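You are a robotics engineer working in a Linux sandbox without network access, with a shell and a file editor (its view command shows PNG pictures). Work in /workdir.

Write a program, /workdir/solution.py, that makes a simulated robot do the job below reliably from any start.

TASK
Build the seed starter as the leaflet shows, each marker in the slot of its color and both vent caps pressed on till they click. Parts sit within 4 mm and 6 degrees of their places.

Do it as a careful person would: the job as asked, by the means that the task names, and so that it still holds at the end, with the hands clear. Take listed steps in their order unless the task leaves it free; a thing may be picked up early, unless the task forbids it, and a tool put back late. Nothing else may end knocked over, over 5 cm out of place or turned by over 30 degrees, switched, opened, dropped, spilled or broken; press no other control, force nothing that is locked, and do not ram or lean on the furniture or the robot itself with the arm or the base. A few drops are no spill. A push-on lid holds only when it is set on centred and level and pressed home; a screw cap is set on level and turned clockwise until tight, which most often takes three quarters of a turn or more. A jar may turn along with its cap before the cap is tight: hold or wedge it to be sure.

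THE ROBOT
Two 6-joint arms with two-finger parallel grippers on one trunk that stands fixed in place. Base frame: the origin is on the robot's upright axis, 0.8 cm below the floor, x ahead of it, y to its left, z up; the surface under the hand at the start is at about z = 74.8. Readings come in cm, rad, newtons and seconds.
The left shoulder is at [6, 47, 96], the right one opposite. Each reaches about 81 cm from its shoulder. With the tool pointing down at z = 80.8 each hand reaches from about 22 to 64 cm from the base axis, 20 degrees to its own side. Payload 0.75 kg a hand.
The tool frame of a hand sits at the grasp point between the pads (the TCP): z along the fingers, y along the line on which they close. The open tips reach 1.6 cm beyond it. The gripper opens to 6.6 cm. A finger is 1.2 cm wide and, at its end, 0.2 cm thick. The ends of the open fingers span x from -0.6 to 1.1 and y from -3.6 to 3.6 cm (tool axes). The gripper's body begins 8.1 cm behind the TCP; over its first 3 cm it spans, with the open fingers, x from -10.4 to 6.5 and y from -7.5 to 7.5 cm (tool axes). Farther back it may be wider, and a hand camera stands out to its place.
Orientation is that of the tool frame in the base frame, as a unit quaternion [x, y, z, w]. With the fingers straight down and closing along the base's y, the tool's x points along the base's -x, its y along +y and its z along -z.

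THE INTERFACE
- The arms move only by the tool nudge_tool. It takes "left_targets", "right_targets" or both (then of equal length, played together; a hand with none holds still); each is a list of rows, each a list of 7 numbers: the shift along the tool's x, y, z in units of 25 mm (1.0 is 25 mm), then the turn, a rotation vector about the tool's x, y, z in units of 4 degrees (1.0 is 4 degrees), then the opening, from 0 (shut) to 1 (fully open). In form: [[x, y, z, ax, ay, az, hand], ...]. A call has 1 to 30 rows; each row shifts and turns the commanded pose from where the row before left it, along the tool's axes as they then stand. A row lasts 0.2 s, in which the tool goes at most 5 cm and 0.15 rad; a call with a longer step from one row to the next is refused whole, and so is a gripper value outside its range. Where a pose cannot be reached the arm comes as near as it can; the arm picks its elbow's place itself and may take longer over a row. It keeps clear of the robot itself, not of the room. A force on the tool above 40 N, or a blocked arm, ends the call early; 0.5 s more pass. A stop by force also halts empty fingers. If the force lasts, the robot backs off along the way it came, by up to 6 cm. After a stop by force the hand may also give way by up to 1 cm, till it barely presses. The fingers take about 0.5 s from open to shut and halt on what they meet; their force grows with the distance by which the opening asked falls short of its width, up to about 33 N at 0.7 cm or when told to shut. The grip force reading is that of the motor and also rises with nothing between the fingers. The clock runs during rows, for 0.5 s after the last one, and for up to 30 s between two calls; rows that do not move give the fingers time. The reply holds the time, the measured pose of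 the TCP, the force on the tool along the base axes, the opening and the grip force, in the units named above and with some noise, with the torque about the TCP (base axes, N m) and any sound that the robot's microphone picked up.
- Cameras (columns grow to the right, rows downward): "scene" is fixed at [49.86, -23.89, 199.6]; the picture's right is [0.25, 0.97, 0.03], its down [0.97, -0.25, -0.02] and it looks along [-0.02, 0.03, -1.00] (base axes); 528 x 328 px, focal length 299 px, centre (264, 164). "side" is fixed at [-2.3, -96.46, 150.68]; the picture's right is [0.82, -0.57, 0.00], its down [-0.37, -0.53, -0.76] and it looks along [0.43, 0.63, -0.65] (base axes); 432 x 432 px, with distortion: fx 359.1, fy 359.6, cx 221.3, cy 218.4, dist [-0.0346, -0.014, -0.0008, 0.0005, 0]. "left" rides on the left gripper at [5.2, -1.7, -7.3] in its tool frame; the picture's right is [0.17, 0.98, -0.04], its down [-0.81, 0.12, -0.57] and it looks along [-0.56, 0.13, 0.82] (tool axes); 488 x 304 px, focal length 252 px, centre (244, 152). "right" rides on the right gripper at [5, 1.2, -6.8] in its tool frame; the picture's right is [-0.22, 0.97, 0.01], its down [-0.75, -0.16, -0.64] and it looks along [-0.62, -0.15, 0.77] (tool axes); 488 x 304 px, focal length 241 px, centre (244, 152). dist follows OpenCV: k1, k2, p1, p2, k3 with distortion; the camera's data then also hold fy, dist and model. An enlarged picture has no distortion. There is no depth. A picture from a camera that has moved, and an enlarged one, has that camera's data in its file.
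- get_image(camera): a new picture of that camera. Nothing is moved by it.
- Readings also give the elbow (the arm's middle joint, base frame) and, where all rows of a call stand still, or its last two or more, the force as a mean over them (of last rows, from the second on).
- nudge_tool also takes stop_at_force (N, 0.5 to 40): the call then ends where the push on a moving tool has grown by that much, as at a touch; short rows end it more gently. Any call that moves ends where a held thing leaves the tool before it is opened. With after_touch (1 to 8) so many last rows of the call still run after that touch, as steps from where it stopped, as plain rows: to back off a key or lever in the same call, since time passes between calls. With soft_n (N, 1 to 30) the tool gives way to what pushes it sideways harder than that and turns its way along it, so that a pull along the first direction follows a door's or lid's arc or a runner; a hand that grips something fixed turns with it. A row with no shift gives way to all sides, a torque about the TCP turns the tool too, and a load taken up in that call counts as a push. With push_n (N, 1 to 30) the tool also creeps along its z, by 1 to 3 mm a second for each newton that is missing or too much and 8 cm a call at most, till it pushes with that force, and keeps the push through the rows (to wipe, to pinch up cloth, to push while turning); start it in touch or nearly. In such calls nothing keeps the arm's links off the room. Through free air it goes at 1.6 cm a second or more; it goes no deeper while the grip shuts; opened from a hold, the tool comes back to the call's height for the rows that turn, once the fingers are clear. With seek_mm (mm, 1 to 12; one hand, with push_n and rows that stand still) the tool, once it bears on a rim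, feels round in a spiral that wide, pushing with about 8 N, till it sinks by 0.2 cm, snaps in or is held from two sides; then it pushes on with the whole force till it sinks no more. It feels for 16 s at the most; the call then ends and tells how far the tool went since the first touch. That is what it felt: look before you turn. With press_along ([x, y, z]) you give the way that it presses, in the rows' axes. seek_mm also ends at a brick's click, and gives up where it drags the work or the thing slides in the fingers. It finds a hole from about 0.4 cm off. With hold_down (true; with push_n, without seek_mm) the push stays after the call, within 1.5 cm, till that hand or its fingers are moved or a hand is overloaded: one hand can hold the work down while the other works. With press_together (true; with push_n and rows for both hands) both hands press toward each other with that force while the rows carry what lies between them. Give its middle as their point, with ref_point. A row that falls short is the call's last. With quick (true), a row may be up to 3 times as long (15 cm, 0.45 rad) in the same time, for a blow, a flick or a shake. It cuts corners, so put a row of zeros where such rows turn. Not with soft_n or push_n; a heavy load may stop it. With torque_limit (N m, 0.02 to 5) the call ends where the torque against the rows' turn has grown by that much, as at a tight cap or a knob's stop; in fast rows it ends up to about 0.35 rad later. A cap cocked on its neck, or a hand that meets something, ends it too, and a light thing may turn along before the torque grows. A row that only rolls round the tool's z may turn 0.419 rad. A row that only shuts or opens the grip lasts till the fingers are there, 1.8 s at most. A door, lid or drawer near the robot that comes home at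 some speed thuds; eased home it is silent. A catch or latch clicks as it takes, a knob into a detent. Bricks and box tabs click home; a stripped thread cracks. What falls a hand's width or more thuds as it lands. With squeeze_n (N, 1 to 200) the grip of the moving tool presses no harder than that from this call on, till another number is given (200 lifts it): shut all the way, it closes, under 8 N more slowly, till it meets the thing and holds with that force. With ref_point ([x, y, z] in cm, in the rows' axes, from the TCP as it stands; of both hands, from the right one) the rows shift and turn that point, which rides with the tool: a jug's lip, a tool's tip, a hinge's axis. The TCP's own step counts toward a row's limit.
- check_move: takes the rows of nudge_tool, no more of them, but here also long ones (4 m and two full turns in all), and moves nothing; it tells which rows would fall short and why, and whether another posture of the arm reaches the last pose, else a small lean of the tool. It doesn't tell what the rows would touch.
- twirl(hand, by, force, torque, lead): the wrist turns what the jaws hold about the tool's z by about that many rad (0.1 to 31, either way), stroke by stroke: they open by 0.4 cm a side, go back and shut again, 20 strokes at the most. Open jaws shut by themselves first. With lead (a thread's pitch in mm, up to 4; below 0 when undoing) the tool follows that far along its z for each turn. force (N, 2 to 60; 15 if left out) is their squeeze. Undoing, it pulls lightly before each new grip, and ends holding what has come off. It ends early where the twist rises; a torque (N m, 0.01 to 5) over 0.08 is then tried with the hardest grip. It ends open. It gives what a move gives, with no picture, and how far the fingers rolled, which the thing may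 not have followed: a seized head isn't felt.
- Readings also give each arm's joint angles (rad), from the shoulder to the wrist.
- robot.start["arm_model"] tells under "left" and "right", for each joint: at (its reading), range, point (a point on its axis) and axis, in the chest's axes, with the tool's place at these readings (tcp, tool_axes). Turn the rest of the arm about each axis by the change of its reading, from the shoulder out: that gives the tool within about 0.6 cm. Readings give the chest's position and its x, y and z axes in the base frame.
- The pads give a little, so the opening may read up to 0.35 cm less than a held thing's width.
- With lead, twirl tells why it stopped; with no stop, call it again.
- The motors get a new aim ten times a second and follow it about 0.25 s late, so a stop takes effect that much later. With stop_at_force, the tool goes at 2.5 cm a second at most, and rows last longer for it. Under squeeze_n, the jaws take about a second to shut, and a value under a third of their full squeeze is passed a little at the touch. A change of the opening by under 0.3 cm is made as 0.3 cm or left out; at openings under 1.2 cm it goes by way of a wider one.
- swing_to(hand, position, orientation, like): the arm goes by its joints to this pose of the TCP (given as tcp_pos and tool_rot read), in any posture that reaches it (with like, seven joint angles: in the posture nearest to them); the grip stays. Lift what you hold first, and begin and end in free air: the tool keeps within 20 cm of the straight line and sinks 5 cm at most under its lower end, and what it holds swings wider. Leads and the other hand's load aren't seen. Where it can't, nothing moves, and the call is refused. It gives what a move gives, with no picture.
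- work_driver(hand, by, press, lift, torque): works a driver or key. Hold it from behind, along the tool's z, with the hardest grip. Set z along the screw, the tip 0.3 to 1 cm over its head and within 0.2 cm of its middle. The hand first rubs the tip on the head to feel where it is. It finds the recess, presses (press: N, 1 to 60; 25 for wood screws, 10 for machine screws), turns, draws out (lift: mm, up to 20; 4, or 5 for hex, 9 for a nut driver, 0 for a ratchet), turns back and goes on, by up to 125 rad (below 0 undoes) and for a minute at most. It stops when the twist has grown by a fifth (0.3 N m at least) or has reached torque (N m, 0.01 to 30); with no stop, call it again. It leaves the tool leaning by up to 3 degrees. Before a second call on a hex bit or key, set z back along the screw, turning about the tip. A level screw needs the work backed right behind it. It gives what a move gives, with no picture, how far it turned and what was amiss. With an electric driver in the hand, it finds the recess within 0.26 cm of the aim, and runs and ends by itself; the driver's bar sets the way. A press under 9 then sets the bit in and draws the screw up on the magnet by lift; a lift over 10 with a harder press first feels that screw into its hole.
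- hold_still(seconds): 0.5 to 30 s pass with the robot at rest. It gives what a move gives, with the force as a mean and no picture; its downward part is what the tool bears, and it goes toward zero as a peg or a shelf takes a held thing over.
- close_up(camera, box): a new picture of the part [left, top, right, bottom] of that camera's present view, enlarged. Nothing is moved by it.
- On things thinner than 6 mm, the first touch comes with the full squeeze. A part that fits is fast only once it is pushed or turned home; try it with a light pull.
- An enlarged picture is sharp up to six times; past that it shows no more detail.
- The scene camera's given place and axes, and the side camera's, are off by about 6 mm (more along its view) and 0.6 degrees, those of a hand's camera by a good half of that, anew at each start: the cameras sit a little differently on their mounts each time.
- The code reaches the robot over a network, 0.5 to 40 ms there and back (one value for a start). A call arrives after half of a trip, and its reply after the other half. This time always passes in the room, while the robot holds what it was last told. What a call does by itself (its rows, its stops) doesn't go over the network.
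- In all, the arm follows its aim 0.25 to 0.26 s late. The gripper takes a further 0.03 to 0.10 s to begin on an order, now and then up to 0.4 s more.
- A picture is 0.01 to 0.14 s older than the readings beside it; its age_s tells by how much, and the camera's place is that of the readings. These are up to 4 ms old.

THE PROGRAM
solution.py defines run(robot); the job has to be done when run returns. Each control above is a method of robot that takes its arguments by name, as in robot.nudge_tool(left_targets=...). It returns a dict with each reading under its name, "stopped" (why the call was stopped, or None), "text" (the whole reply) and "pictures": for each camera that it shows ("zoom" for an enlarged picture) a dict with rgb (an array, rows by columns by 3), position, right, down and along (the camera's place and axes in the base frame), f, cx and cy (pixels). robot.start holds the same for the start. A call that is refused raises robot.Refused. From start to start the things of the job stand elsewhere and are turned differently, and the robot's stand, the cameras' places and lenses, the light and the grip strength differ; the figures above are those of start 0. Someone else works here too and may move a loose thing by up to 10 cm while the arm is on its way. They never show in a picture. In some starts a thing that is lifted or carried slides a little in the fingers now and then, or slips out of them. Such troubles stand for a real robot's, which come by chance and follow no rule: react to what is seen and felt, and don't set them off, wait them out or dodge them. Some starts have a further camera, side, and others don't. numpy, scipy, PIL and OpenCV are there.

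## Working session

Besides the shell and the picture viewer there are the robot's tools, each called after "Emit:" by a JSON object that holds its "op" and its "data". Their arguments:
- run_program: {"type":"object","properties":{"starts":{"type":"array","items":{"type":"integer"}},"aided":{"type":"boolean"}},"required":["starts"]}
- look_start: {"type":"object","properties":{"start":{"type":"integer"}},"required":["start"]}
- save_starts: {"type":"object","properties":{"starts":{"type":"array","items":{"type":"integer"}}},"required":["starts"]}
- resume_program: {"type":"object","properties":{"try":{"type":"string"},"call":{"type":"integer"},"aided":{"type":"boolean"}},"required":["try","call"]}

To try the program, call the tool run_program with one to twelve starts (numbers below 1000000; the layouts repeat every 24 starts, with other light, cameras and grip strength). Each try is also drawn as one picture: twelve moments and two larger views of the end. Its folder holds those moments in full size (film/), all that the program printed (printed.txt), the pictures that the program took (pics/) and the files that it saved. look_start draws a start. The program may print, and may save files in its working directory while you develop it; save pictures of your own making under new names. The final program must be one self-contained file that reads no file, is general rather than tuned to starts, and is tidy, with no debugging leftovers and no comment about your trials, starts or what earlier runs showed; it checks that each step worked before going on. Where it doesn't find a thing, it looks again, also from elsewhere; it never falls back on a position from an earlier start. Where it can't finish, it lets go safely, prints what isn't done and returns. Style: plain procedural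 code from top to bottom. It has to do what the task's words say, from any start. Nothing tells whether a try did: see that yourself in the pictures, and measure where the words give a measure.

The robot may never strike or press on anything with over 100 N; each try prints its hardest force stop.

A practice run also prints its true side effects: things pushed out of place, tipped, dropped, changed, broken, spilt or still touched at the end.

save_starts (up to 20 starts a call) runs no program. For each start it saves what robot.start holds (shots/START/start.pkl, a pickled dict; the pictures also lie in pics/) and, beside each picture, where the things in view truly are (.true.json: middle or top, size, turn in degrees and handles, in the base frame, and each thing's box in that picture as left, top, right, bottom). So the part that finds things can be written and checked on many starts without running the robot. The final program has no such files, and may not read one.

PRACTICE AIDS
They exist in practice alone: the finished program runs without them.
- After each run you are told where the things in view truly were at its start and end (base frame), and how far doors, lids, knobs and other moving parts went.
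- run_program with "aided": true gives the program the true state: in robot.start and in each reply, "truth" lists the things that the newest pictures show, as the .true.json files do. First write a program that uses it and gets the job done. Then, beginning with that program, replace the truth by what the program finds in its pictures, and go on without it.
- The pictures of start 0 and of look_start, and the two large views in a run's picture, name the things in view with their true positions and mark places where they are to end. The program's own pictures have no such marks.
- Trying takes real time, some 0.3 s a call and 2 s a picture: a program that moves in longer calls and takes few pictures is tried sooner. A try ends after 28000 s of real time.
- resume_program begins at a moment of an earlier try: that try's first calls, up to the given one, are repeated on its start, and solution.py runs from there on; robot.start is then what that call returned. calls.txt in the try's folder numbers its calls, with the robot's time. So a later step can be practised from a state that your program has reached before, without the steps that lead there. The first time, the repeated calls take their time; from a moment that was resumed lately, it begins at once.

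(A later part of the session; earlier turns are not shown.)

```bash
cd /workdir && cat src/a_motion.py src/b_shapes.py
```

```text
"""Builds the seed starter: legs, deck, pots, markers, dome and vent caps go onto the reservoir in that order.

Lengths are in cm, angles in rad; a pose is a 4 x 4 matrix in the base frame unless said otherwise.
"""
import itertools
import re

import cv2
import numpy as np
from scipy.optimize import least_squares, linear_sum_assignment
from scipy.spatial.transform import Rotation

# ---------------------------------------------------------------- poses

UP = np.array([0.0, 0.0, 1.0])


def unit(v):
    v = np.asarray(v, float)
    return v / (np.linalg.norm(v, axis=-1, keepdims=True) + 1e-12)


def size(v):
    return np.linalg.norm(v, axis=-1)


def wrap(angle, period=2 * np.pi):
    return (angle + period / 2) % period - period / 2


def pose(shift=(0, 0, 0), turn=(0, 0, 0)):
    T = np.eye(4)
    T[:3, :3] = cv2.Rodrigues(np.array(turn, float))[0]
    T[:3, 3] = shift
    return T


def swivel(angle, axis=2):
    """Poses turned about one axis, as many as there are angles."""
    T = np.tile(np.eye(4), np.shape(angle) + (1, 1))
    i, j = (axis + 1) % 3, (axis + 2) % 3
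    T[..., i, i] = T[..., j, j] = np.cos(angle)
    T[..., j, i], T[..., i, j] = np.sin(angle), -np.sin(angle)
    return T


def flat(x, y, z, yaw=0.0):
    x, y, z, yaw = np.broadcast_arrays(x, y, z, yaw)
    T = swivel(yaw)
    T[..., :3, 3] = np.stack([x, y, z], -1)
    return T


def inv(T):
    return np.linalg.inv(T)


def carry(T, points):
    return np.asarray(points, float) @ T[:3, :3].T + T[:3, 3]


def carry_all(poses, points):
    return points @ np.swapaxes(poses[..., :3, :3], -1, -2) + poses[..., None, :3, 3]


def turn_of(T):
    return Rotation.from_matrix(T[..., :3, :3]).as_rotvec()


def twist(T):
    return np.concatenate([T[..., :3, 3], turn_of(T)], -1)


def yaw_of(T):
    return np.arctan2(T[1, 0] - T[0, 1], T[0, 0] + T[1, 1])


def tilt_of(T):
    return np.arccos(np.clip(T[..., 2, 2], -1, 1))


def apart(a, b):
    """How far two poses differ, in cm at the edge of a large part."""
    return size(twist(inv(a) @ b) * [1, 1, 1, 12, 12, 12])


def raised(T, height):
    return flat(0, 0, height) @ T


def hand_pose(point, yaw, lean=0.0):
    """Tool pose with level jaws; the fingers point down and, by lean, toward the heading yaw."""
    return flat(*point, yaw) @ swivel(np.pi - lean, 1)


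# ---------------------------------------------------------------- arms

# Angles of an arm: heading, slope of the upper arm, bend of the elbow, roll, pitch and spin of the hand.
LOWEST = np.array([-2.6, -1.2, 0.3, -2.3, 0.22, -2.85])
HIGHEST = np.array([2.6, 1.405, 2.7, 2.3, 2.1, 2.85])
# How far an arm may be from its readings: joint offsets, sag, shift of the shoulder, shift and turn of the tool.
ARM_DOUBT = np.array([0.03] * 5 + [0.1] + [0.02] * 4 + [0.3] * 3 + [0.15] * 3 + [0.01] * 3)
FULL_OPENING = 6.6


def make_arm(robot, side):
    model = robot.start["arm_model"][side]
    shoulder, elbow, wrist = np.array(model["point"])[[1, 3, 5]]
    arm = {"robot": robot, "side": side, "shoulder": shoulder + robot.start["chest position"],
           "links": size([elbow - shoulder, wrist - elbow, model["tcp"] - wrist]),
           "errors": np.zeros(len(ARM_DOUBT)), "play": np.array([5, 14, 8, 2, 2, 5]) / 1000,
           "opening": FULL_OPENING, "load": None, "hold": None, "gauge": 0.0, "parked": False, "direction": 0,
           "sounds": [], "failures": []}
    take_readings(arm, robot.start)
    arm["aim"] = arm["q"]
    return arm


def forward(arm, q):
    upper, fore, hand = (pose(length * UP) for length in arm["links"])
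    q = np.moveaxis(q, -1, 0)
    return (pose(arm["shoulder"]) @ swivel(q[0]) @ swivel(q[1], 1) @ upper @ swivel(q[2], 1) @ fore
            @ swivel(q[3]) @ swivel(q[4], 1) @ hand @ swivel(q[5]))


def inverse(arm, T, least_bend=0.0):
    """Angles for tool poses, elbow up. Out of reach, the arm points toward the pose with the least bend."""
    upper, fore, hand = arm["links"]
    x, y, z = np.moveaxis(T[..., :3, 3] - hand * T[..., :3, 2] - arm["shoulder"], -1, 0)
    heading = np.arctan2(y, x)
    bend = np.arccos(np.clip((x * x + y * y + z * z - upper ** 2 - fore ** 2) / (2 * upper * fore), -1, np.cos(least_bend)))
    slope = np.arctan2(np.hypot(x, y), z) - np.arctan2(fore * np.sin(bend), upper + fore * np.cos(bend))
    M = swivel(-slope - bend, 1) @ swivel(-heading) @ T
    return np.stack([heading, slope, bend, np.arctan2(M[..., 1, 2], M[..., 0, 2]), tilt_of(M),
                     np.arctan2(M[..., 2, 1], -M[..., 2, 0])], -1)


def burden(q):
    """The pull of gravity on each joint, 1 at its worst."""
    _, slope, bend, roll, pitch, _ = np.moveaxis(q, -1, 0)
    out, rise = np.sin(slope + bend), np.cos(slope + bend)
    return np.stack([0 * out, 0.6 * np.sin(slope) + 0.4 * out, out, -out * np.sin(roll) * np.sin(pitch),
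                     out * np.cos(roll) * np.cos(pitch) + rise * np.sin(pitch), 0 * out], -1)


def joint_errors(q, errors):
    return errors[:6] + burden(q) * np.r_[0, errors[6:10], 0]


def tool_at(arm, q=None, errors=None):
    """Where the tool truly is when the motors read q."""
    q, errors = arm["q"] if q is None else q, arm["errors"] if errors is None else errors
    return pose(errors[10:13]) @ forward(arm, q + joint_errors(q, errors)) @ pose(errors[13:16], errors[16:19])


def angles_for(arm, T, least_bend=0.0):
    errors = arm["errors"]
    q = inverse(arm, pose(-errors[10:13]) @ T @ inv(pose(errors[13:16], errors[16:19])), least_bend)
    return q - joint_errors(q - joint_errors(q, errors), errors)


def lead(arm, q, direction):
    """How far the motors' aim has to run ahead of joints that are to move in the given directions."""
    load = burden(q)
    return load * [0, -0.026, -0.006, 0, 0, 0] + direction * arm["play"] * np.where(np.arange(6) == 1, load / 0.85, 1)


def take_readings(arm, reply):
    side = arm["side"]
    arm["q"] = inverse(arm, pose(reply[side + "_tcp_pos"], Rotation.from_quat(reply[side + "_tool_rot"]).as_rotvec()))
    arm["width"] = reply[side + "_width"]
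    arm["force"] = np.array(reply.get(side + "_mean force", reply[side + "_force"]))


def send(arm, aims, **options):
    """Lead the motors' aim through these angles, one row each. Tells whether all rows ran."""
    rows, last = [], forward(arm, arm["aim"])
    for T in forward(arm, np.array(aims)):
        step = twist(inv(last) @ T)
        for left in range(int(max(size(step[:3]) / 4.9, size(step[3:]) / 0.145)) + 1, 0, -1):
            step = twist(inv(last) @ T) / left
            rows.append([*(step[:3] / 2.5).tolist(), *(np.degrees(step[3:]) / 4).tolist(), float(arm["opening"] / FULL_OPENING)])
            last = last @ pose(step[:3], step[3:])
    arm["parked"] = False
    for first in range(0, len(rows), 30):
        reply = arm["robot"].nudge_tool(**{arm["side"] + "_targets": rows[first:first + 30]}, **options)
        take_readings(arm, reply)
        arm["sounds"] += re.findall(r"\b(?:snap|click|pop)\b", "".join(re.findall("heard.*", reply["text"])))
        if reply["stopped"] or "out of reach" in reply["text"] or "push_n" in options:
            arm["aim"], arm["direction"] = arm["q"] + lead(arm, arm["q"], 0), 0
            return False
    arm["aim"] = aims[-1]
    return True


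def follow(arm, path, touching=False, start=None):
    """Take the joints through a path of angles, allowing for their friction. A miss in free air corrects later aims."""
    at, aims = arm["q"] if start is None else start, []
    for q in path:
        moving = abs(q - at) > 0.0015
        arm["direction"], at = np.where(moving, np.sign(q - at), arm["direction"]), np.where(moving, q, at)
        aims.append(q + lead(arm, q, arm["direction"]))
    done = send(arm, aims + aims[-1:])
    if done and not touching:
        miss = arm["q"] - path[-1]
        arm["aim"] = arm["aim"] + 0.6 * miss / max(1, abs(miss).max() / 0.025)
    return done


def line(start, goal, count=12):
    shares = np.linspace(0, 1, count)[:, None]
    poses = np.tile(start, (count, 1, 1))
    poses[:, :3, :3] = start[:3, :3] @ Rotation.from_rotvec(shares * turn_of(inv(start) @ goal)).as_matrix()
    poses[:, :3, 3] += shares * (goal[:3, 3] - start[:3, 3])
    return poses


def paced(arm, poses, stride):
    """Angles, row by row, that pass through the poses at up to stride cm a row with a gentle start and end."""
    angles = np.clip(angles_for(arm, poses, LOWEST[2]), LOWEST - 0.1, HIGHEST + 0.03)
    steps = twist(inv(poses[:-1]) @ poses[1:])
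    run = np.r_[0, np.cumsum(np.maximum(size(steps[:, :3]), 30 * np.maximum(size(steps[:, 3:]), 0.6 * abs(np.diff(angles, axis=0)).max(1))))]
    speeds = [1.0]
    while sum(speeds) * stride / 3 < run[-1]:
        count = len(speeds) + 1
        speeds = [min(k + 1, count - k, 3) for k in range(count)]
    at = np.cumsum(speeds) / sum(speeds) * run[-1]
    return list(np.column_stack([np.interp(at, run, column) for column in angles.T]))


def glide(arm, *goals, stride=1.5, touching=False):
    """Move the tool in straight lines from goal to goal."""
    stops = [tool_at(arm), *goals]
    return follow(arm, [q for a, b in zip(stops, stops[1:]) for q in paced(arm, line(a, b), stride)], touching)


def settle(arm, goal, tolerance=0.2):
    for _ in range(3):
        miss = twist(inv(goal) @ tool_at(arm))
        if size(miss[:3]) < tolerance and size(miss[3:]) < tolerance / 8:
            break
        glide(arm, goal)


def shift(arm, *steps, stride=0.4):
    """Move on by these steps without turning, which is the finest motion that the arm has."""
    tool, aims = tool_at(arm), []
    start = pose(-forward(arm, angles_for(arm, tool))[:3, 3]) @ forward(arm, arm["aim"])
    for step in steps:
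        count = int(size(step) / stride) + 1
        for _ in range(count):
            tool = pose(step / count) @ tool
            aims.append(inverse(arm, pose(forward(arm, angles_for(arm, tool))[:3, 3]) @ start))
        aims.append(aims[-1])
    return send(arm, aims)


def jaw_width(arm):
    return arm["gauge"] if arm["load"] else arm["width"]


def set_grip(arm, opening, squeeze=200):
    arm["opening"] = min(opening, FULL_OPENING)
    send(arm, [arm["aim"]] * 4, squeeze_n=squeeze)


def measure_play(arm):
    """Rock all joints to and fro to learn how much motion their friction swallows."""
    middle, lags = arm["aim"], []
    for direction in (1, -1, 1):
        send(arm, [middle + direction * 0.01 * k for k in (1, 2, 3, 4, 4)])
        lags.append(arm["aim"] - arm["q"])
    expected = lead(arm, middle, 1) - lead(arm, middle, -1)
    arm["play"][:3] *= np.clip(((lags[0] + lags[2]) / 2 - lags[1]) / expected, 0.5, 1.8)[:3]


# ---------------------------------------------------------------- the parts, as convex pieces

# A tone is a colour to compare with, and how much lightness counts in that. For the tone "any", every edge counts.
TONES = {
    "pale": ((190, 215, 255), 0.0), "white": ((255, 255, 255), 1.0), "dark": ((0, 0, 0), 1.0),
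    "bright": ((900, 850, 600), 1.0), "green": ((0, 110, 45), 0.0), "clay": ((200, 55, 25), 0.2),
    "red": ((200, 0, 5), 0.0), "yellow": ((225, 210, 0), 0.0), "lime": ((30, 190, 15), 0.0),
    "orange": ((250, 110, 0), 0.0), "pink": ((255, 180, 245), 1.0), "blue": ((20, 90, 240), 0.0),
}
COLOURS = ("red", "yellow", "lime", "orange", "pink", "blue")
SOCKETS = [(x, y) for x in (-10.78, 10.78) for y in (-3.6, 3.6)]
HOLES = [(x, y) for y in (3.6, -3.6) for x in (-6.8, 0.0, 6.8)]
SLOTS = [(x, y) for y in (7.18, -7.18) for x in (-6.8, 0.0, 6.8)]
RINGS = [(-7.5, 0.0), (7.5, 0.0)]
RACK_PITCH, RACK_FLOOR = 4.2, 0.8


def piece(corners, tone, rank=1, facing=None, through=0):
    """A piece hides edges of no higher rank (rank 0 hides none); with facing, only seen from that side.

    With through, the piece is one mouth of a hole and shows only inside the piece that many places on.
    """
    return {"corners": np.asarray(corners, float), "tone": tone, "rank": rank, "facing": facing, "through": through}


def moved(shape, T, scale=1.0):
    return [dict(part, corners=carry(T, part["corners"] * scale),
                 facing=None if part["facing"] is None else T[:3, :3] @ part["facing"]) for part in shape]


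def shiny(shape):
    """Seen from near by, pale parts mirror their surroundings, so that only their outline tells."""
    return [dict(part, tone="any") if part["tone"] == "pale" else part for part in shape if part["tone"] != "white"]


def above(shape, level):
    return [dict(part, corners=np.maximum(part["corners"], [-np.inf, -np.inf, level])) for part in shape]


def lathe(*profile):
    angles = np.linspace(0, 2 * np.pi, 36, endpoint=False)
    return np.array([(r * np.cos(a), r * np.sin(a), z) for r, z in profile for a in angles])


def block(half_x, half_y, heights, x=0.0, y=0.0, rounding=0.0):
    corners = []
    for sx, sy, z in itertools.product((1, -1), (1, -1), heights):
        for a in np.linspace(0, np.pi / 2, 4 if rounding else 1):
            corners.append((x + sx * (half_x - rounding + rounding * np.cos(a)), y + sy * (half_y - rounding + rounding * np.sin(a)), z))
        corners += [(x + sx * u, y + sy * half_y, z) for u in np.arange(1.2, half_x - 1.5, 2.4)]
        corners += [(x + sx * half_x, y + sy * v, z) for v in np.arange(1.2, half_y - 1.5, 2.4)]
    return np.array(corners)


def finger_shape(width, length=5.6):
    tip = np.array([(x, width / 2 + y, 1.6) for x in (-0.2, 0.82) for y in (0.045, 0.22)])
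    taper = np.array([(x, y, -1) for x in (-0.4, 0.17) for y in (0.119, 0.53)])
    return [piece(np.vstack([tip, tip + length * taper]) * [1, side, 1], "dark") for side in (1, -1)]


def socket_shape():
    return [piece(lathe((1.15, 1.74)), "bright"), piece(lathe((0.76, 1.65)), "dark", 2)]


def hole_shape():
    return [piece(lathe((2.37, 0.0)), "any", 0, through=1), piece(lathe((2.37, 0.5)), "any", 0, through=-1)]


def slot_shape(colour):
    return [piece(block(2.21, 0.61, [0.5]), colour), piece(block(0.96, 0.5, [0.5, 1.68], rounding=0.08), colour),
            piece(block(0.655, 0.2, [1.68]), "dark", 2)]


def ring_shape():
    return [piece(lathe((1.1, 7.25), (1.1, 8.05)), "green"),
            piece(lathe((0.84, 7.25)), "pale", 2, through=1), piece(lathe((0.84, 8.05)), "pale", 2, through=-1)]


def spread(shapes, places):
    return [part for shape, (x, y) in zip(shapes, places) for part in moved(shape, flat(x, y, 0))]


def reservoir_shape():
    outline = np.vstack([block(12.7, 9.2, [0], rounding=1.0), block(13.02, 9.53, [2.45], rounding=1.3), block(12.85, 9.36, [2.8], rounding=1.15)])
    walls = [piece(block(0.1, 9.0, [1.0, 2.85], x=side * 12.4), None, 3, (side, 0, 0)) for side in (1, -1)]
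    walls += [piece(block(12.5, 0.1, [1.0, 2.85], y=side * 8.9), None, 3, (0, side, 0)) for side in (1, -1)]
    return [piece(outline, "green", 0), piece(block(9.2, 7.0, [0.32]), "white", 0)] + walls + spread([socket_shape()] * 4, SOCKETS)


def deck_shape():
    return ([piece(block(12.5, 9.0, [0, 1.1]), "dark", 0), piece(block(2.5, 0.4, [0.5, 2.6]), None, 3)]
            + spread([hole_shape()] * 6, HOLES) + spread(map(slot_shape, COLOURS), SLOTS))


def dome_shape():
    handle = np.vstack([block(2.17, 0.75, [7.35, 9.3], rounding=0.3), block(1.97, 0.55, [7.25, 9.5], rounding=0.15)])
    return [piece(handle, "green"), piece(block(12.0, 8.5, [0, 7.05], rounding=0.6), "pale", 0)] + spread([ring_shape()] * 2, RINGS)


def leg_shape():
    return [piece(lathe((0.65, 0), (0.7, 0.05), (0.7, 3.95), (0.65, 4.0)), "pale"), piece(lathe((0.42, 3.7), (0.42, 4.6), (0.15, 5.2)), "pale")]


def pot_shape():
    return [piece(lathe((1.84, 0), (2.28, 4.85)), "clay"), piece(lathe((2.5, 4.85), (2.5, 6.2)), "clay"),
            piece(lathe((2.33, 5.65)), "dark", 2, through=1), piece(lathe((2.33, 6.2)), "dark", 2, through=-1)]


def marker_shape(colour):
    return [piece(block(0.6, 0.15, [0, 3.6]), colour), piece(block(1.5, 0.15, [3.4, 5.6]), colour)]


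def cap_shape():
    return [piece(lathe((1.55, 0), (1.55, 1.17), (1.35, 1.37)), "pale"), piece(lathe((1.48, 1.3)), "white", 2)]


def shape_of(world, thing):
    makers = {"reservoir": reservoir_shape, "deck": deck_shape, "dome": dome_shape, "leg": leg_shape, "pot": pot_shape, "cap": cap_shape}
    shape = marker_shape(thing["colour"]) if thing["kind"] == "marker" else makers[thing["kind"]]()
    return moved(shape, np.eye(4), world["scale"])


# The room that each part takes up, as convex lumps.
LUMPS = {
    "reservoir": [block(12.7, 9.2, [0, 0.3])] + [block(0.3, 9.4, [0, 2.8], x=x) for x in (-12.7, 12.7)]
    + [block(12.9, 0.3, [0, 2.8], y=y) for y in (-9.2, 9.2)] + [lathe((1.15, 0), (1.15, 1.74)) + (x, y, 0) for x, y in SOCKETS],
    "deck": [block(12.5, 9.0, [0, 0.5]), block(2.5, 0.4, [0, 2.6])] + [block(0.96, 0.5, [0, 1.68], x, y) for x, y in SLOTS],
    "dome": [block(12.0, 8.5, [0, 7.25]), block(2.2, 0.75, [7.25, 9.5])],
    "rack": [block(12.8, 2.2, [0, 0.8]), block(11.8, 0.8, [0, 2.3])],
    "leg": [lathe((0.7, 0), (0.7, 4.0), (0.2, 5.2))[::6]],
    "pot": [lathe((1.85, 0), (2.5, 4.8), (2.5, 6.2))[::3]],
    "marker": [np.vstack([block(0.6, 0.15, [0]), block(1.5, 0.15, [3.4, 5.6])])],
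    "cap": [lathe((1.55, 0), (1.55, 1.37))[::4]],
}
# The ways in which a small part can rest on a level top, about its middle: standing first.
RESTS = {
    "leg": [np.eye(4), pose((-2.4, 0, 0.7), (0, np.pi / 2, 0))],
    "pot": [np.eye(4), pose((-3.3, 0, 1.83), (0, np.pi / 2 - 0.135, 0))],
    "cap": [np.eye(4)],
}
SLANTS = {"pot": [pose((-3.3 * np.sin(tilt), 0, tilt - 0.5), (0, tilt, 0)) for tilt in (0.35, 0.7, 1.05)]}


def sized(world, T):
    """A pose within a part, for the size that the parts have."""
    return flat(*T[:3, 3] * (world["scale"] - 1)) @ T
```

```bash
cd /workdir && cat src/d_survey.py src/f_travel.py src/g_look.py
```

```text
# ---------------------------------------------------------------- finding everything from above

CORNER, EXTENT, DOTS = np.array([12.0, -86.0]), (80, 156), 10
HUE_ANGLES = {"red": 0.05, "orange": 1.0, "yellow": 1.75, "lime": 3.05, "blue": -2.2, "pink": -1.2}


def top_view(tiles, table):
    """Join pictures taken from one place into one that looks straight down, with DOTS pixels to a cm of the table."""
    eye = tiles[0]["place"][:3, 3]
    x, y = np.mgrid[:EXTENT[0] * DOTS, :EXTENT[1] * DOTS].astype(np.float32) / DOTS
    ground = np.dstack([x + CORNER[0], y + CORNER[1], np.full_like(x, table)])
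    rgb = np.zeros(ground.shape, np.float32)
    for tile in tiles:
        pixels = project(tile, ground)
        shown = within(tile, pixels, 0)
        rgb[shown] = sample(tile["rgb"], pixels)[shown]
    cy, cx = 0.5 + DOTS * (eye[:2] - CORNER)
    return make_picture({"rgb": rgb, "position": eye, "right": (0, 1, 0), "down": (1, 0, 0), "along": -UP,
                         "f": DOTS * (eye[2] - table), "cx": cx, "cy": cy})


def patches(mask, least_area):
    contours = cv2.findContours(mask, cv2.RETR_EXTERNAL, cv2.CHAIN_APPROX_SIMPLE)[0]
    return [contour for contour in contours if cv2.contourArea(contour) > least_area * DOTS ** 2]


def contrast_maps(view):
    """How much paler, darker and greener than the table each pixel is, and where the table is."""
    hue = view["hue"]
    middle = (slice(23 * DOTS, 56 * DOTS, 4), slice(30 * DOTS, 125 * DOTS, 4))
    wood = np.median(hue[middle][view["rgb"][middle].min(-1) > 0], axis=0)
    toward_white = np.array([0, -0.05]) - wood[:2]
    pale = (hue[..., :2] - wood[:2]) @ np.float32(toward_white / (toward_white @ toward_white))
    dark = wood[2] - hue[..., 2]
    plain = (abs(pale + 0.2) < 0.65) & (abs(hue[..., 0] - wood[0]) < 0.13) & (abs(dark) < 0.25)
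    plain = cv2.morphologyEx(plain.astype(np.uint8), cv2.MORPH_OPEN, np.ones((9, 9)))
    top = np.vstack(patches(plain, 40))
    view["table"] = cv2.dilate(cv2.fillConvexPoly(np.zeros_like(plain), cv2.convexHull(top), 1), np.ones((41, 41))) > 0
    view["dark"], view["plain"] = dark, plain
    view["paper"] = (pale > 0.4) & (dark < 0.1)
    view["pale"] = (0.7 * pale.clip(0, 1) * np.clip(3 - 10 * dark, 0, 1) + (3 * (cv2.blur(dark, (45, 45)) - dark)).clip(-0.1, 0.3))
    view["green"] = np.clip(2.5 * (min(wood[0] - 0.1, -0.03) - hue[..., 0]), 0, 1)
    view["clay"] = np.maximum(4 * (hue[..., 0] - wood[0] - 0.1), 4 * dark * (hue[..., 0] > wood[0] - 0.08)).clip(0, 1)


def peaks(image, allowed, radius, count):
    """Pixels at which blobs of about this radius stand out most."""
    small = cv2.resize(image.astype(np.float32), None, fx=0.5, fy=0.5, interpolation=cv2.INTER_AREA)
    spots = cv2.GaussianBlur(small, (0, 0), 0.3 * radius * DOTS) - cv2.GaussianBlur(small, (0, 0), 0.8 * radius * DOTS)
    rows, columns = np.nonzero((spots == cv2.dilate(spots, np.ones((11, 11)))) & allowed[::2, ::2] & (spots > 0.02))
    return (2.0 * np.c_[columns, rows] + 0.5)[np.argsort(-spots[rows, columns])[:count]]


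def covered(view, lumps, T):
    mask = np.zeros(view["rgb"].shape[:2], np.uint8)
    for corners in lumps:
        cv2.fillConvexPoly(mask, cv2.convexHull(np.int32(project(view, carry(T, corners)).round())), 1)
    return mask


def frame_guesses(world, view, kind):
    """Rough poses and sizes: the reservoir shows as a frame with one big hole, the deck as one with six small ones."""
    least, most, number = (180, 330, 1) if kind == "reservoir" else (10, 22, 6)
    guesses = []
    for level in (0.1, 0.15, 0.22, 0.3):
        frame = view["dark"] + (kind == "reservoir") * view["green"] / 2 > level
        contours, tree = cv2.findContours(np.uint8(frame), cv2.RETR_CCOMP, cv2.CHAIN_APPROX_SIMPLE)
        holes = [(tree[0, k, 3], contour) for k, contour in enumerate(contours)
                 if tree[0, k, 3] >= 0 and least < cv2.contourArea(contour) / DOTS ** 2 < most]
        for _, group in itertools.groupby(holes, key=lambda hole: hole[0]):
            group = [contour for _, contour in group]
            if abs(len(group) - number) <= 1:
                a, b, c, _ = ray_hit(view, cv2.boxPoints(cv2.minAreaRect(np.vstack(group))), world["table"])
                along = max(b - a, c - b, key=size)
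                if 15.5 < size(along) < 21.5:
                    guesses.append((flat(*(a + c) / 2, np.arctan2(along[1], along[0])), size(along) / 18.7))
    return guesses


def find_scale(world, view):
    """The size of the parts: a model of the wrong size fits the reservoir only above or below the table."""
    best, height = (0, None), view["place"][2, 3]
    for guess, scale in frame_guesses(world, view, "reservoir"):
        found = locate([view], moved(reservoir_shape(), np.eye(4), scale), guess, (3, 3, 5, 0.002, 0.002, 0.1))
        if found["share"] > 0.4:
            best = max(best, (found["count"], scale * (height - world["table"]) / (height - found["pose"][2, 3])))
    return best[1]


def find_frame(world, view, thing):
    shape = shape_of(world, thing)
    finds = [locate([view], shape, guess @ swivel(turn), (1, 1, 0.3, 0.002, 0.002, 0.1), 1.5, np.arange(-0.09, 0.1, 0.03))
             for guess, _ in frame_guesses(world, view, thing["kind"]) for turn in (0, np.pi)]
    return max((found for found in finds if found["share"] > 0.4), key=lambda found: found["count"], default=None)


def find_dome(world, view, free):
    shape, lid = shape_of(world, {"kind": "dome"}), 9 * world["scale"]
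    finds = [locate([view], shape, flat(*ray_hit(view, pixel, world["table"] + lid) - lid * UP), (1, 1, 0.2, 0.002, 0.002, 9),
                    2.6, np.arange(-1.6, 1.6, 0.04)) for pixel in peaks(view["green"] * free, free, 1.3, 8)]
    return max((found for found in finds if found["share"] > 0.5), key=lambda found: found["count"], default=None)


def find_leaflet(world, view, free):
    """Corners of the leaflet as they show on the table."""
    paper = cv2.morphologyEx(np.uint8(view["paper"] & free), cv2.MORPH_OPEN, np.ones((5, 5)))
    ahead = project(view, np.array([76, -10, world["table"]])).tolist()
    sheet = max(patches(paper, 80), key=lambda patch: cv2.pointPolygonTest(patch, ahead, True), default=None)
    return None if sheet is None else ray_hit(view, cv2.convexHull(sheet)[:, 0], world["table"])


def colour_maps(view, colours):
    """For each marker colour, how far each pixel stands out from its surroundings toward that hue."""
    change = (view["hue"] - colour_space(cv2.medianBlur(view["rgb"].astype(np.uint8), 41)))[..., :2]
    angle, strength = np.arctan2(change[..., 1], change[..., 0]), size(change)
    strength = strength ** 2 / (strength ** 2 + 0.25 ** 2)
    return {colour: np.float32(strength * np.exp(-(wrap(angle - HUE_ANGLES[colour]) / 0.6) ** 2)) for colour in colours}


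def find_rack(world, view, free, colours, yaws):
    """The pose of the rack, and the number of the holder in which each colour stands."""
    scale = world["scale"]
    level = world["table"] + (RACK_FLOOR + 4.5) * scale
    maps = {colour: cv2.blur(cv2.dilate(image * free, np.ones((5, 5))), (3, 3)) for colour, image in colour_maps(view, colours).items()}
    anchors = [ray_hit(view, pixel, level) for colour in colours for pixel in peaks(maps[colour], free, 1.0, 2)]
    best_score, best = 0.0, None
    for anchor, yaw, holder in itertools.product(anchors, yaws, range(6)):
        along = np.array([np.cos(yaw), np.sin(yaw), 0]) * scale
        steps = (np.arange(6)[:, None] - holder) * RACK_PITCH + np.linspace(-1.4, 1.4, 7)
        pixels = project(view, anchor + steps[..., None] * along)
        fits = np.sqrt([abs(sample(maps[colour], pixels).mean(1)) for colour in colours])
        rows, holders = linear_sum_assignment(-fits)
        if fits[rows, holders].sum() > best_score:
            best_score = fits[rows, holders].sum()
            middle = anchor + (2.5 - holder) * RACK_PITCH * along
            best = flat(*middle[:2], world["table"], yaw), dict(zip(colours, holders))
    return best


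def find_fallen(world, view, thing):
    """Look for a large part around where it was lost; it may have come to rest at a slant on others."""
    T, shape, finds = thing["pose"], shape_of(world, thing), []
    for height, roll, pitch in itertools.product((0.5, 4.5), (-0.4, -0.2, 0, 0.2, 0.4), (-0.3, 0, 0.3)):
        pivot = flat(*T[:2, 3], world["table"] + height, yaw_of(T))
        found = locate([view], shape, pivot @ pose(turn=(roll, pitch, 0)), (9, 9, 2, 0.15, 0.15, 1), 14, np.arange(-0.6, 0.61, 0.06), pivot=pivot)
        finds.append(locate([view], shape, found["pose"], (2, 2, 2, 0.15, 0.15, 0.1), 1.2, np.arange(-0.09, 0.1, 0.03)))
    return max((found for found in finds if found["share"] > 0.45), key=lambda found: found["count"], default=None)


def find_small(world, view, free, image, kinds, radius, perch=None):
    """Try each kind of thing, in each way that it can rest, on the blobs of an image: on the table, or at the height of a perch."""
    finds = []
    for pixel in np.vstack([peaks(image, free, share * radius, 5 if perch else 25) for share in (0.8, 0.45)]):
        if any(found["score"] > 0.5 and found["mask"][int(pixel[1]), int(pixel[0])] for found in finds):
            continue
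        tries = []
        for kind in kinds:
            shape, slants = shape_of(world, {"kind": kind}), SLANTS.get(kind, []) if perch else []
            for rest in RESTS[kind] + slants:
                rest, lying = sized(world, rest), tilt_of(rest) > 0.1
                middle = carry(rest, LUMPS[kind][0])[:, 2].max() / 2
                spot = flat(*ray_hit(view, pixel, (perch or world["table"]) + middle))
                slack = (1, 1, *((1.5, 0.15, 0.15) if slants else (0.05, 0.002, 0.002)), 9 if lying else 0.002)
                found = locate([view], shape, raised(spot, -middle) @ rest, slack, radius, np.arange(0, 6.2, 0.26) if lying else (0.0,), pivot=spot)
                inner = covered(view, [part["corners"] for part in shape], found["pose"])
                near = cv2.dilate(inner, np.ones((11, 11)))
                contrast = max(0.0, 0.05 + cv2.mean(image, inner)[0] - cv2.mean(image, near - inner)[0])
                on_table = 0.4 if perch else 0.1 + cv2.mean(view["plain"], cv2.dilate(near, np.ones((41, 41))) - near)[0]
                score = found["share"] * (contrast * on_table) ** 0.2 * (0.85 if lying and not perch else 1)
                tries.append({"kind": kind, "pose": found["pose"], "score": score, "mask": inner, "fallen": bool(perch)})
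        finds.append(max(tries, key=lambda found: found["score"]))
    kept, taken = [], np.zeros(image.shape, np.uint8)
    for found in sorted(finds, key=lambda found: -found["score"]):
        mask = found.pop("mask")
        if found["score"] > 0.3 and cv2.mean(taken, mask)[0] < 0.4:
            kept.append(found)
            taken |= mask
    return kept


# ---------------------------------------------------------------- getting about


def hand_points(world, arm):
    """The outer points of a hand and of what it holds, in the tool's frame."""
    points = [HAND_BODY, finger_points(jaw_width(arm)), finger_points(max(jaw_width(arm), arm["opening"]))]
    if arm["load"]:
        points += [carry(arm["hold"], lump * world["scale"] * [share, share, 1])
                   for lump in LUMPS[arm["load"]["kind"]] for share in (1, 0.75, 0.5, 0.25)]
    return np.vstack(points)


def cross_over(world, arm, goal):
    """Rise, swing across above everything and come down at the goal, keeping a load low and over the table."""
    heights, points = height_maps(world)[2], hand_points(world, arm)
    arc = tool_at(arm, np.linspace(arm["q"], angles_for(arm, goal, LOWEST[2]), 50))
    inward = (arm["shoulder"] - arc[:, :3, 3]) * [1, 1, 0] * np.sin(np.linspace(0, np.pi, len(arc)))[:, None]
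    ways = []
    for tuck in (0, 0.07, 0.15, 0.25, 0.35, -0.1, -0.25, -0.5):
        way = arc.copy()
        way[:, :3, 3] += tuck * inward
        spare = np.minimum(headroom(heights, way, points), trunk_room(way))
        floor = min((way[:, 2, 3] - spare).max() + 2, world["table"] + 36)
        way[:, 2, 3] = np.maximum(way[:, 2, 3], floor)
        exposed = 1 - map_value(world["top"], way[:, :3, 3]).mean() if arm["load"] else 0
        ways.append((floor + 15 * abs(tuck) + 30 * exposed + 40 * np.isinf(strain(arm, way)).mean(), way))
    way = min(ways, key=lambda option: option[0])[1]
    stride = 3 if arm["load"] else 4.2
    return follow(arm, paced(arm, line(arc[0], way[0]), stride) + paced(arm, way, stride) + paced(arm, line(way[-1], goal), 2.5))


def step_over(world, arm, goal):
    """Go straight to a goal that is about above or below the tool, else across."""
    tool = tool_at(arm)
    near = size((goal - tool)[:2, 3]) + 8 * size(turn_of(inv(tool) @ goal)) < 2.2
    return glide(arm, goal, stride=1.2) if near else cross_over(world, arm, goal)


def park(world, arm):
    """Fold an arm between the shoulders, where it hides nothing from the scene camera."""
    sign = np.sign(arm["shoulder"][1])
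    for _ in range(2):
        if not arm["parked"]:
            arm["parked"] = cross_over(world, arm, hand_pose(arm["shoulder"] * [1, 1, 0] + [0, -25 * sign, 102], -sign * np.pi / 2))


def travel(world, arm, goal):
    for other in world["arms"]:
        if other is not arm:
            park(world, other)
    return cross_over(world, arm, goal)


# ---------------------------------------------------------------- looking

AMOUNTS = {"leg": 4, "pot": 6, "cap": 2}
LARGE = ("reservoir", "deck", "dome")


def close_up(world, camera, picture, pixel, zoom):
    span = np.array(picture["rgb"].shape[1::-1]) / zoom
    corner = np.clip(pixel - span / 2, 0, span * (zoom - 1))
    reply = world["robot"].close_up(camera=camera, box=[*corner.tolist(), *(corner + span).tolist()])
    return dict(make_picture(reply["pictures"]["zoom"]), place=picture["place"])


def overview(world):
    """A sharp picture of the whole table from above, with both arms out of the way."""
    for arm in world["arms"]:
        park(world, arm)
    scene = world["scene"]
    zoom = DOTS * (scene["place"][2, 3] - world["table"]) / scene["f"]
    stride = 0.98 * np.array(scene["rgb"].shape[1::-1]) / zoom
    ground = np.insert(CORNER + np.mgrid[2:EXTENT[0] - 6:2, 2:EXTENT[1] - 2:2].reshape(2, -1).T, 2, world["table"], axis=1)
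    pixels = project(scene, ground)
    pixels = pixels[within(scene, pixels, 0)]
    cells = np.unique((pixels - pixels.min(0)) // stride, axis=0)
    view = top_view([close_up(world, "scene", scene, pixels.min(0) + (cell + 0.5) * stride, zoom) for cell in cells], world["table"])
    contrast_maps(view)
    return view


def built_on(world, host):
    """Everything that is built into a part, directly or not."""
    return [thing for child in world["things"] if child.get("host") is host for thing in [child] + built_on(world, child)]


def showing(world, thing):
    """The shape of what shows of a part that is in its seat."""
    sunk = SEATS[thing["kind"]][3] if thing["kind"] in ("leg", "pot", "marker") else 0
    return above(shape_of(world, thing), sunk * world["scale"])


def with_pots(world, host):
    """The shape of a part with the pots that are in it, which sit true enough to go by."""
    pots = [pot for pot in all_of(world, "pot") if pot.get("host") is host]
    return shape_of(world, host) + [part for pot in pots for part in moved(shape_of(world, pot)[1:], pot["seat"])]


def hide_built(world, picture, host):
    for thing in built_on(world, host):
        if thing["kind"] != "pot":
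            hide(picture, showing(world, thing), pose_of(thing))


def forget(world, thing):
    world["things"] = [other for other in world["things"] if other is not thing]


def uncovered(world, view, things=None):
    mask = np.zeros(view["rgb"].shape[:2], np.uint8)
    for thing in world["things"] if things is None else things:
        mask |= covered(view, [np.vstack(LUMPS[thing["kind"]]) * world["scale"]], pose_of(thing))
    return cv2.dilate(mask, np.ones((5, 5))) == 0


def recheck(world, view, thing, radius=0.8):
    """Look from above for a thing near where it is believed to be."""
    T = pose_of(thing)
    upright = thing["kind"] not in LARGE and tilt_of(T) < 0.5
    view = dict(view, screens=list(view["screens"]))
    if radius < 2:
        hide_built(world, view, thing)
    found = locate([view], with_pots(world, thing), T, (radius, radius, 0.05, 0.002, 0.002, 0.002 if upright else radius / 8), radius,
                   (0.0,) if upright else np.arange(-2 * round(radius), 2 * round(radius) + 1) * 0.03, pivot=pose(T[:3, 3]))
    if found["share"] > 0.45:
        put(thing, found["pose"])
    return found["share"] > 0.45


def survey_large(world, view):
    stack = [thing for thing in all_of(world, *LARGE) if thing.get("host") or built_on(world, thing)]
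    for thing in loose(world, *LARGE):
        found = thing.get("fallen") and find_fallen(world, view, thing)
        if found:
            thing["pose"] = raised(found["pose"], max(0, world["table"] - lumps_of(world, found | {"kind": thing["kind"]})[0][:, 2].min()))
            hide(view, shape_of(world, thing), thing["pose"])
        elif thing.get("fallen") or not (built_on(world, thing) or recheck(world, view, thing)):
            forget(world, thing)
    if stack:
        top = max(stack, key=lambda thing: LARGE.index(thing["kind"]))
        if not (recheck(world, view, top) or view["screens"]):
            recheck(world, view, top, 12)
    view["screens"] = []
    for kind in LARGE:
        if not all_of(world, kind):
            found = find_dome(world, view, uncovered(world, view)) if kind == "dome" else find_frame(world, view, {"kind": kind})
            if found:
                world["things"].append({"kind": kind, "pose": found["pose"]})


def find_strays(world, view, kinds, image, radius):
    """Look for small things in the open seats and on top of the large parts."""
    finds = []
    free = uncovered(world, view, [thing for thing in all_of(world, *AMOUNTS) if thing["kind"] != "leg"])
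    for perch in all_of(world, *LARGE):
        if not any(thing["kind"] in LARGE for thing in built_on(world, perch)):
            lump = lumps_of(world, perch)[0]
            finds += find_small(world, view, (covered(view, [lump], np.eye(4)) > 0) & (free | (perch["kind"] == "dome")), image, kinds, radius, lump[:, 2].max())
    for kind in kinds:
        for host, number in itertools.product(all_of(world, SEATS[kind][0]), open_seats(world, kind)):
            T = pose_of(host) @ seat_poses(world, kind)[number]
            if locate([view], showing(world, {"kind": kind})[kind == "pot":], T, (0.15, 0.15, 0.05, 0.002, 0.002, 0.002))["share"] > 0.65:
                finds = [found for found in finds if size((found["pose"] - T)[:2, 3]) > 2] + [{"kind": kind, "pose": T, "score": 0.7, "fallen": True}]
    return [found for found in finds if all(size((found["pose"] - pose_of(thing))[:3, 3]) > 1.5 for thing in all_of(world, found["kind"]))]


def survey_small(world, view, free, kinds, image, radius):
    """Look for missing things of these kinds. They may be hidden where they were; a place where a hand has looked in vain counts for less."""
    finds = []
    for thing in loose(world, *kinds):
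        if thing.get("fallen") or not recheck(world, view, thing):
            forget(world, thing)
            hidden = cv2.mean(np.uint8(uncovered(world, view)), covered(view, lumps_of(world, thing), np.eye(4)))[0] < 0.75
            finds += [dict(thing, score=0.7)] * (hidden and not thing.get("fallen"))
    lacking = [kind for kind in kinds if len(all_of(world, kind)) < AMOUNTS[kind]]
    if lacking:
        finds += find_small(world, view, free & uncovered(world, view), image, lacking, radius)
        finds += find_strays(world, view, set(lacking) & world["dropped"], image, radius) if set(lacking) & world["dropped"] else []
        finds.sort(key=lambda found: -found["score"] * 0.6 ** sum(size((found["pose"] - T)[:3, 3]) < 1.5 for T in world["vacant"]))
    for kind in lacking:
        world["things"] += [found for found in finds if found["kind"] == kind][:AMOUNTS[kind] - len(all_of(world, kind))]


def survey_markers(world, view, free):
    """If one of the markers that should still be in the rack is missing, find the rack anew."""
    colours, racks = world["racked"], all_of(world, "rack")
    known = [marker for marker in all_of(world, "marker") if marker["colour"] in colours]
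    if len(known) < len(colours):
        others = [thing for thing in world["things"] if thing["kind"] != "rack" and thing.get("colour") not in colours]
        yaws = [yaw_of(racks[0]["pose"])] if racks and len(colours) < 3 else np.arange(0, np.pi, 0.025)
        found = find_rack(world, view, free & uncovered(world, view, others), colours, yaws)
        if found:
            world["things"] = others + [{"kind": "rack", "pose": found[0]}] + [
                {"kind": "marker", "colour": colour, "pose": found[0] @ sized(world, flat((holder - 2.5) * RACK_PITCH, 0, RACK_FLOOR))}
                for colour, holder in found[1].items()]


def survey(world, view=None):
    """Bring the places of all things up to date, and look for those that are missing."""
    view = view or overview(world)
    survey_large(world, view)
    free = view["table"].copy()
    leaflet = find_leaflet(world, view, free & uncovered(world, view))
    if leaflet is not None:
        free &= covered(view, [leaflet], np.eye(4)) == 0
    free &= cv2.blur(np.float32(view["plain"]), (121, 121)) > 0.2
    survey_small(world, view, free, ["pot"], view["clay"], 2.5)
    survey_markers(world, view, free)
    survey_small(world, view, free, ["leg", "cap"], view["pale"], 1.2)
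    map_room(world, leaflet)


def look_down(world, arm, point):
    """An enlarged picture by the scene camera around a point at which this arm works."""
    scene = world["scene"]
    picture = close_up(world, "scene", scene, project(scene, point), len(scene["rgb"]) * size(point - scene["place"][:3, 3]) / scene["f"] / 36)
    elbow = pose(arm["shoulder"]) @ swivel(arm["q"][0]) @ swivel(arm["q"][1], 1) @ pose(arm["links"][0] * UP)
    hide(picture, [piece(block(3.5, 3.5, [-arm["links"][0], 4]), None)], elbow)
    hide(picture, [piece(block(3.5, 3.5, [-4, arm["links"][1] + 4]), None)], elbow @ swivel(arm["q"][2], 1))
    hide(picture, [piece(HAND_BODY, None)] + finger_shape(arm["width"], 7.5), tool_at(arm))
    return picture


def mount_camera(arm):
    """Learn how the camera sits on the hand from where the fingers show in its picture."""
    data = arm["robot"].start["pictures"][arm["side"]]
    picture = make_picture(dict(data, rgb=np.maximum(data["rgb"], 0.55 * np.percentile(data["rgb"], 80))))
    arm["bracket"] = picture["place"] = inv(forward(arm, arm["q"])) @ picture["read"]
    finds = [fit([picture], finger_shape(arm["width"]), pose(shift), (0.4, 0.4, 0.4, 0.006, 0.006, 0.006), (12, 6, 3, 2), np.eye(4))
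             for shift in itertools.product((-0.5, 0, 0.5), repeat=3)]
    arm["mount"] = inv(max(finds, key=lambda found: found["count"] * found["share"])["pose"]) @ arm["bracket"]
    arm["view"] = dict(picture, place=arm["mount"])


def look(world, arm, detail=None):
    """A picture by a hand's camera and, around a point of interest, an enlarged one."""
    pictures = [make_picture(world["robot"].get_image(camera=arm["side"])["pictures"][arm["side"]])]
    arm["q"] = inverse(arm, pictures[0]["read"] @ inv(arm["bracket"]))
    pictures[0]["place"] = tool_at(arm) @ arm["mount"]
    if detail is not None:
        pictures.append(close_up(world, arm["side"], pictures[0], project(pictures[0], detail), 2.5))
    for picture in pictures:
        hide(picture, finger_shape(jaw_width(arm), 7.5), tool_at(arm))
    return pictures
```

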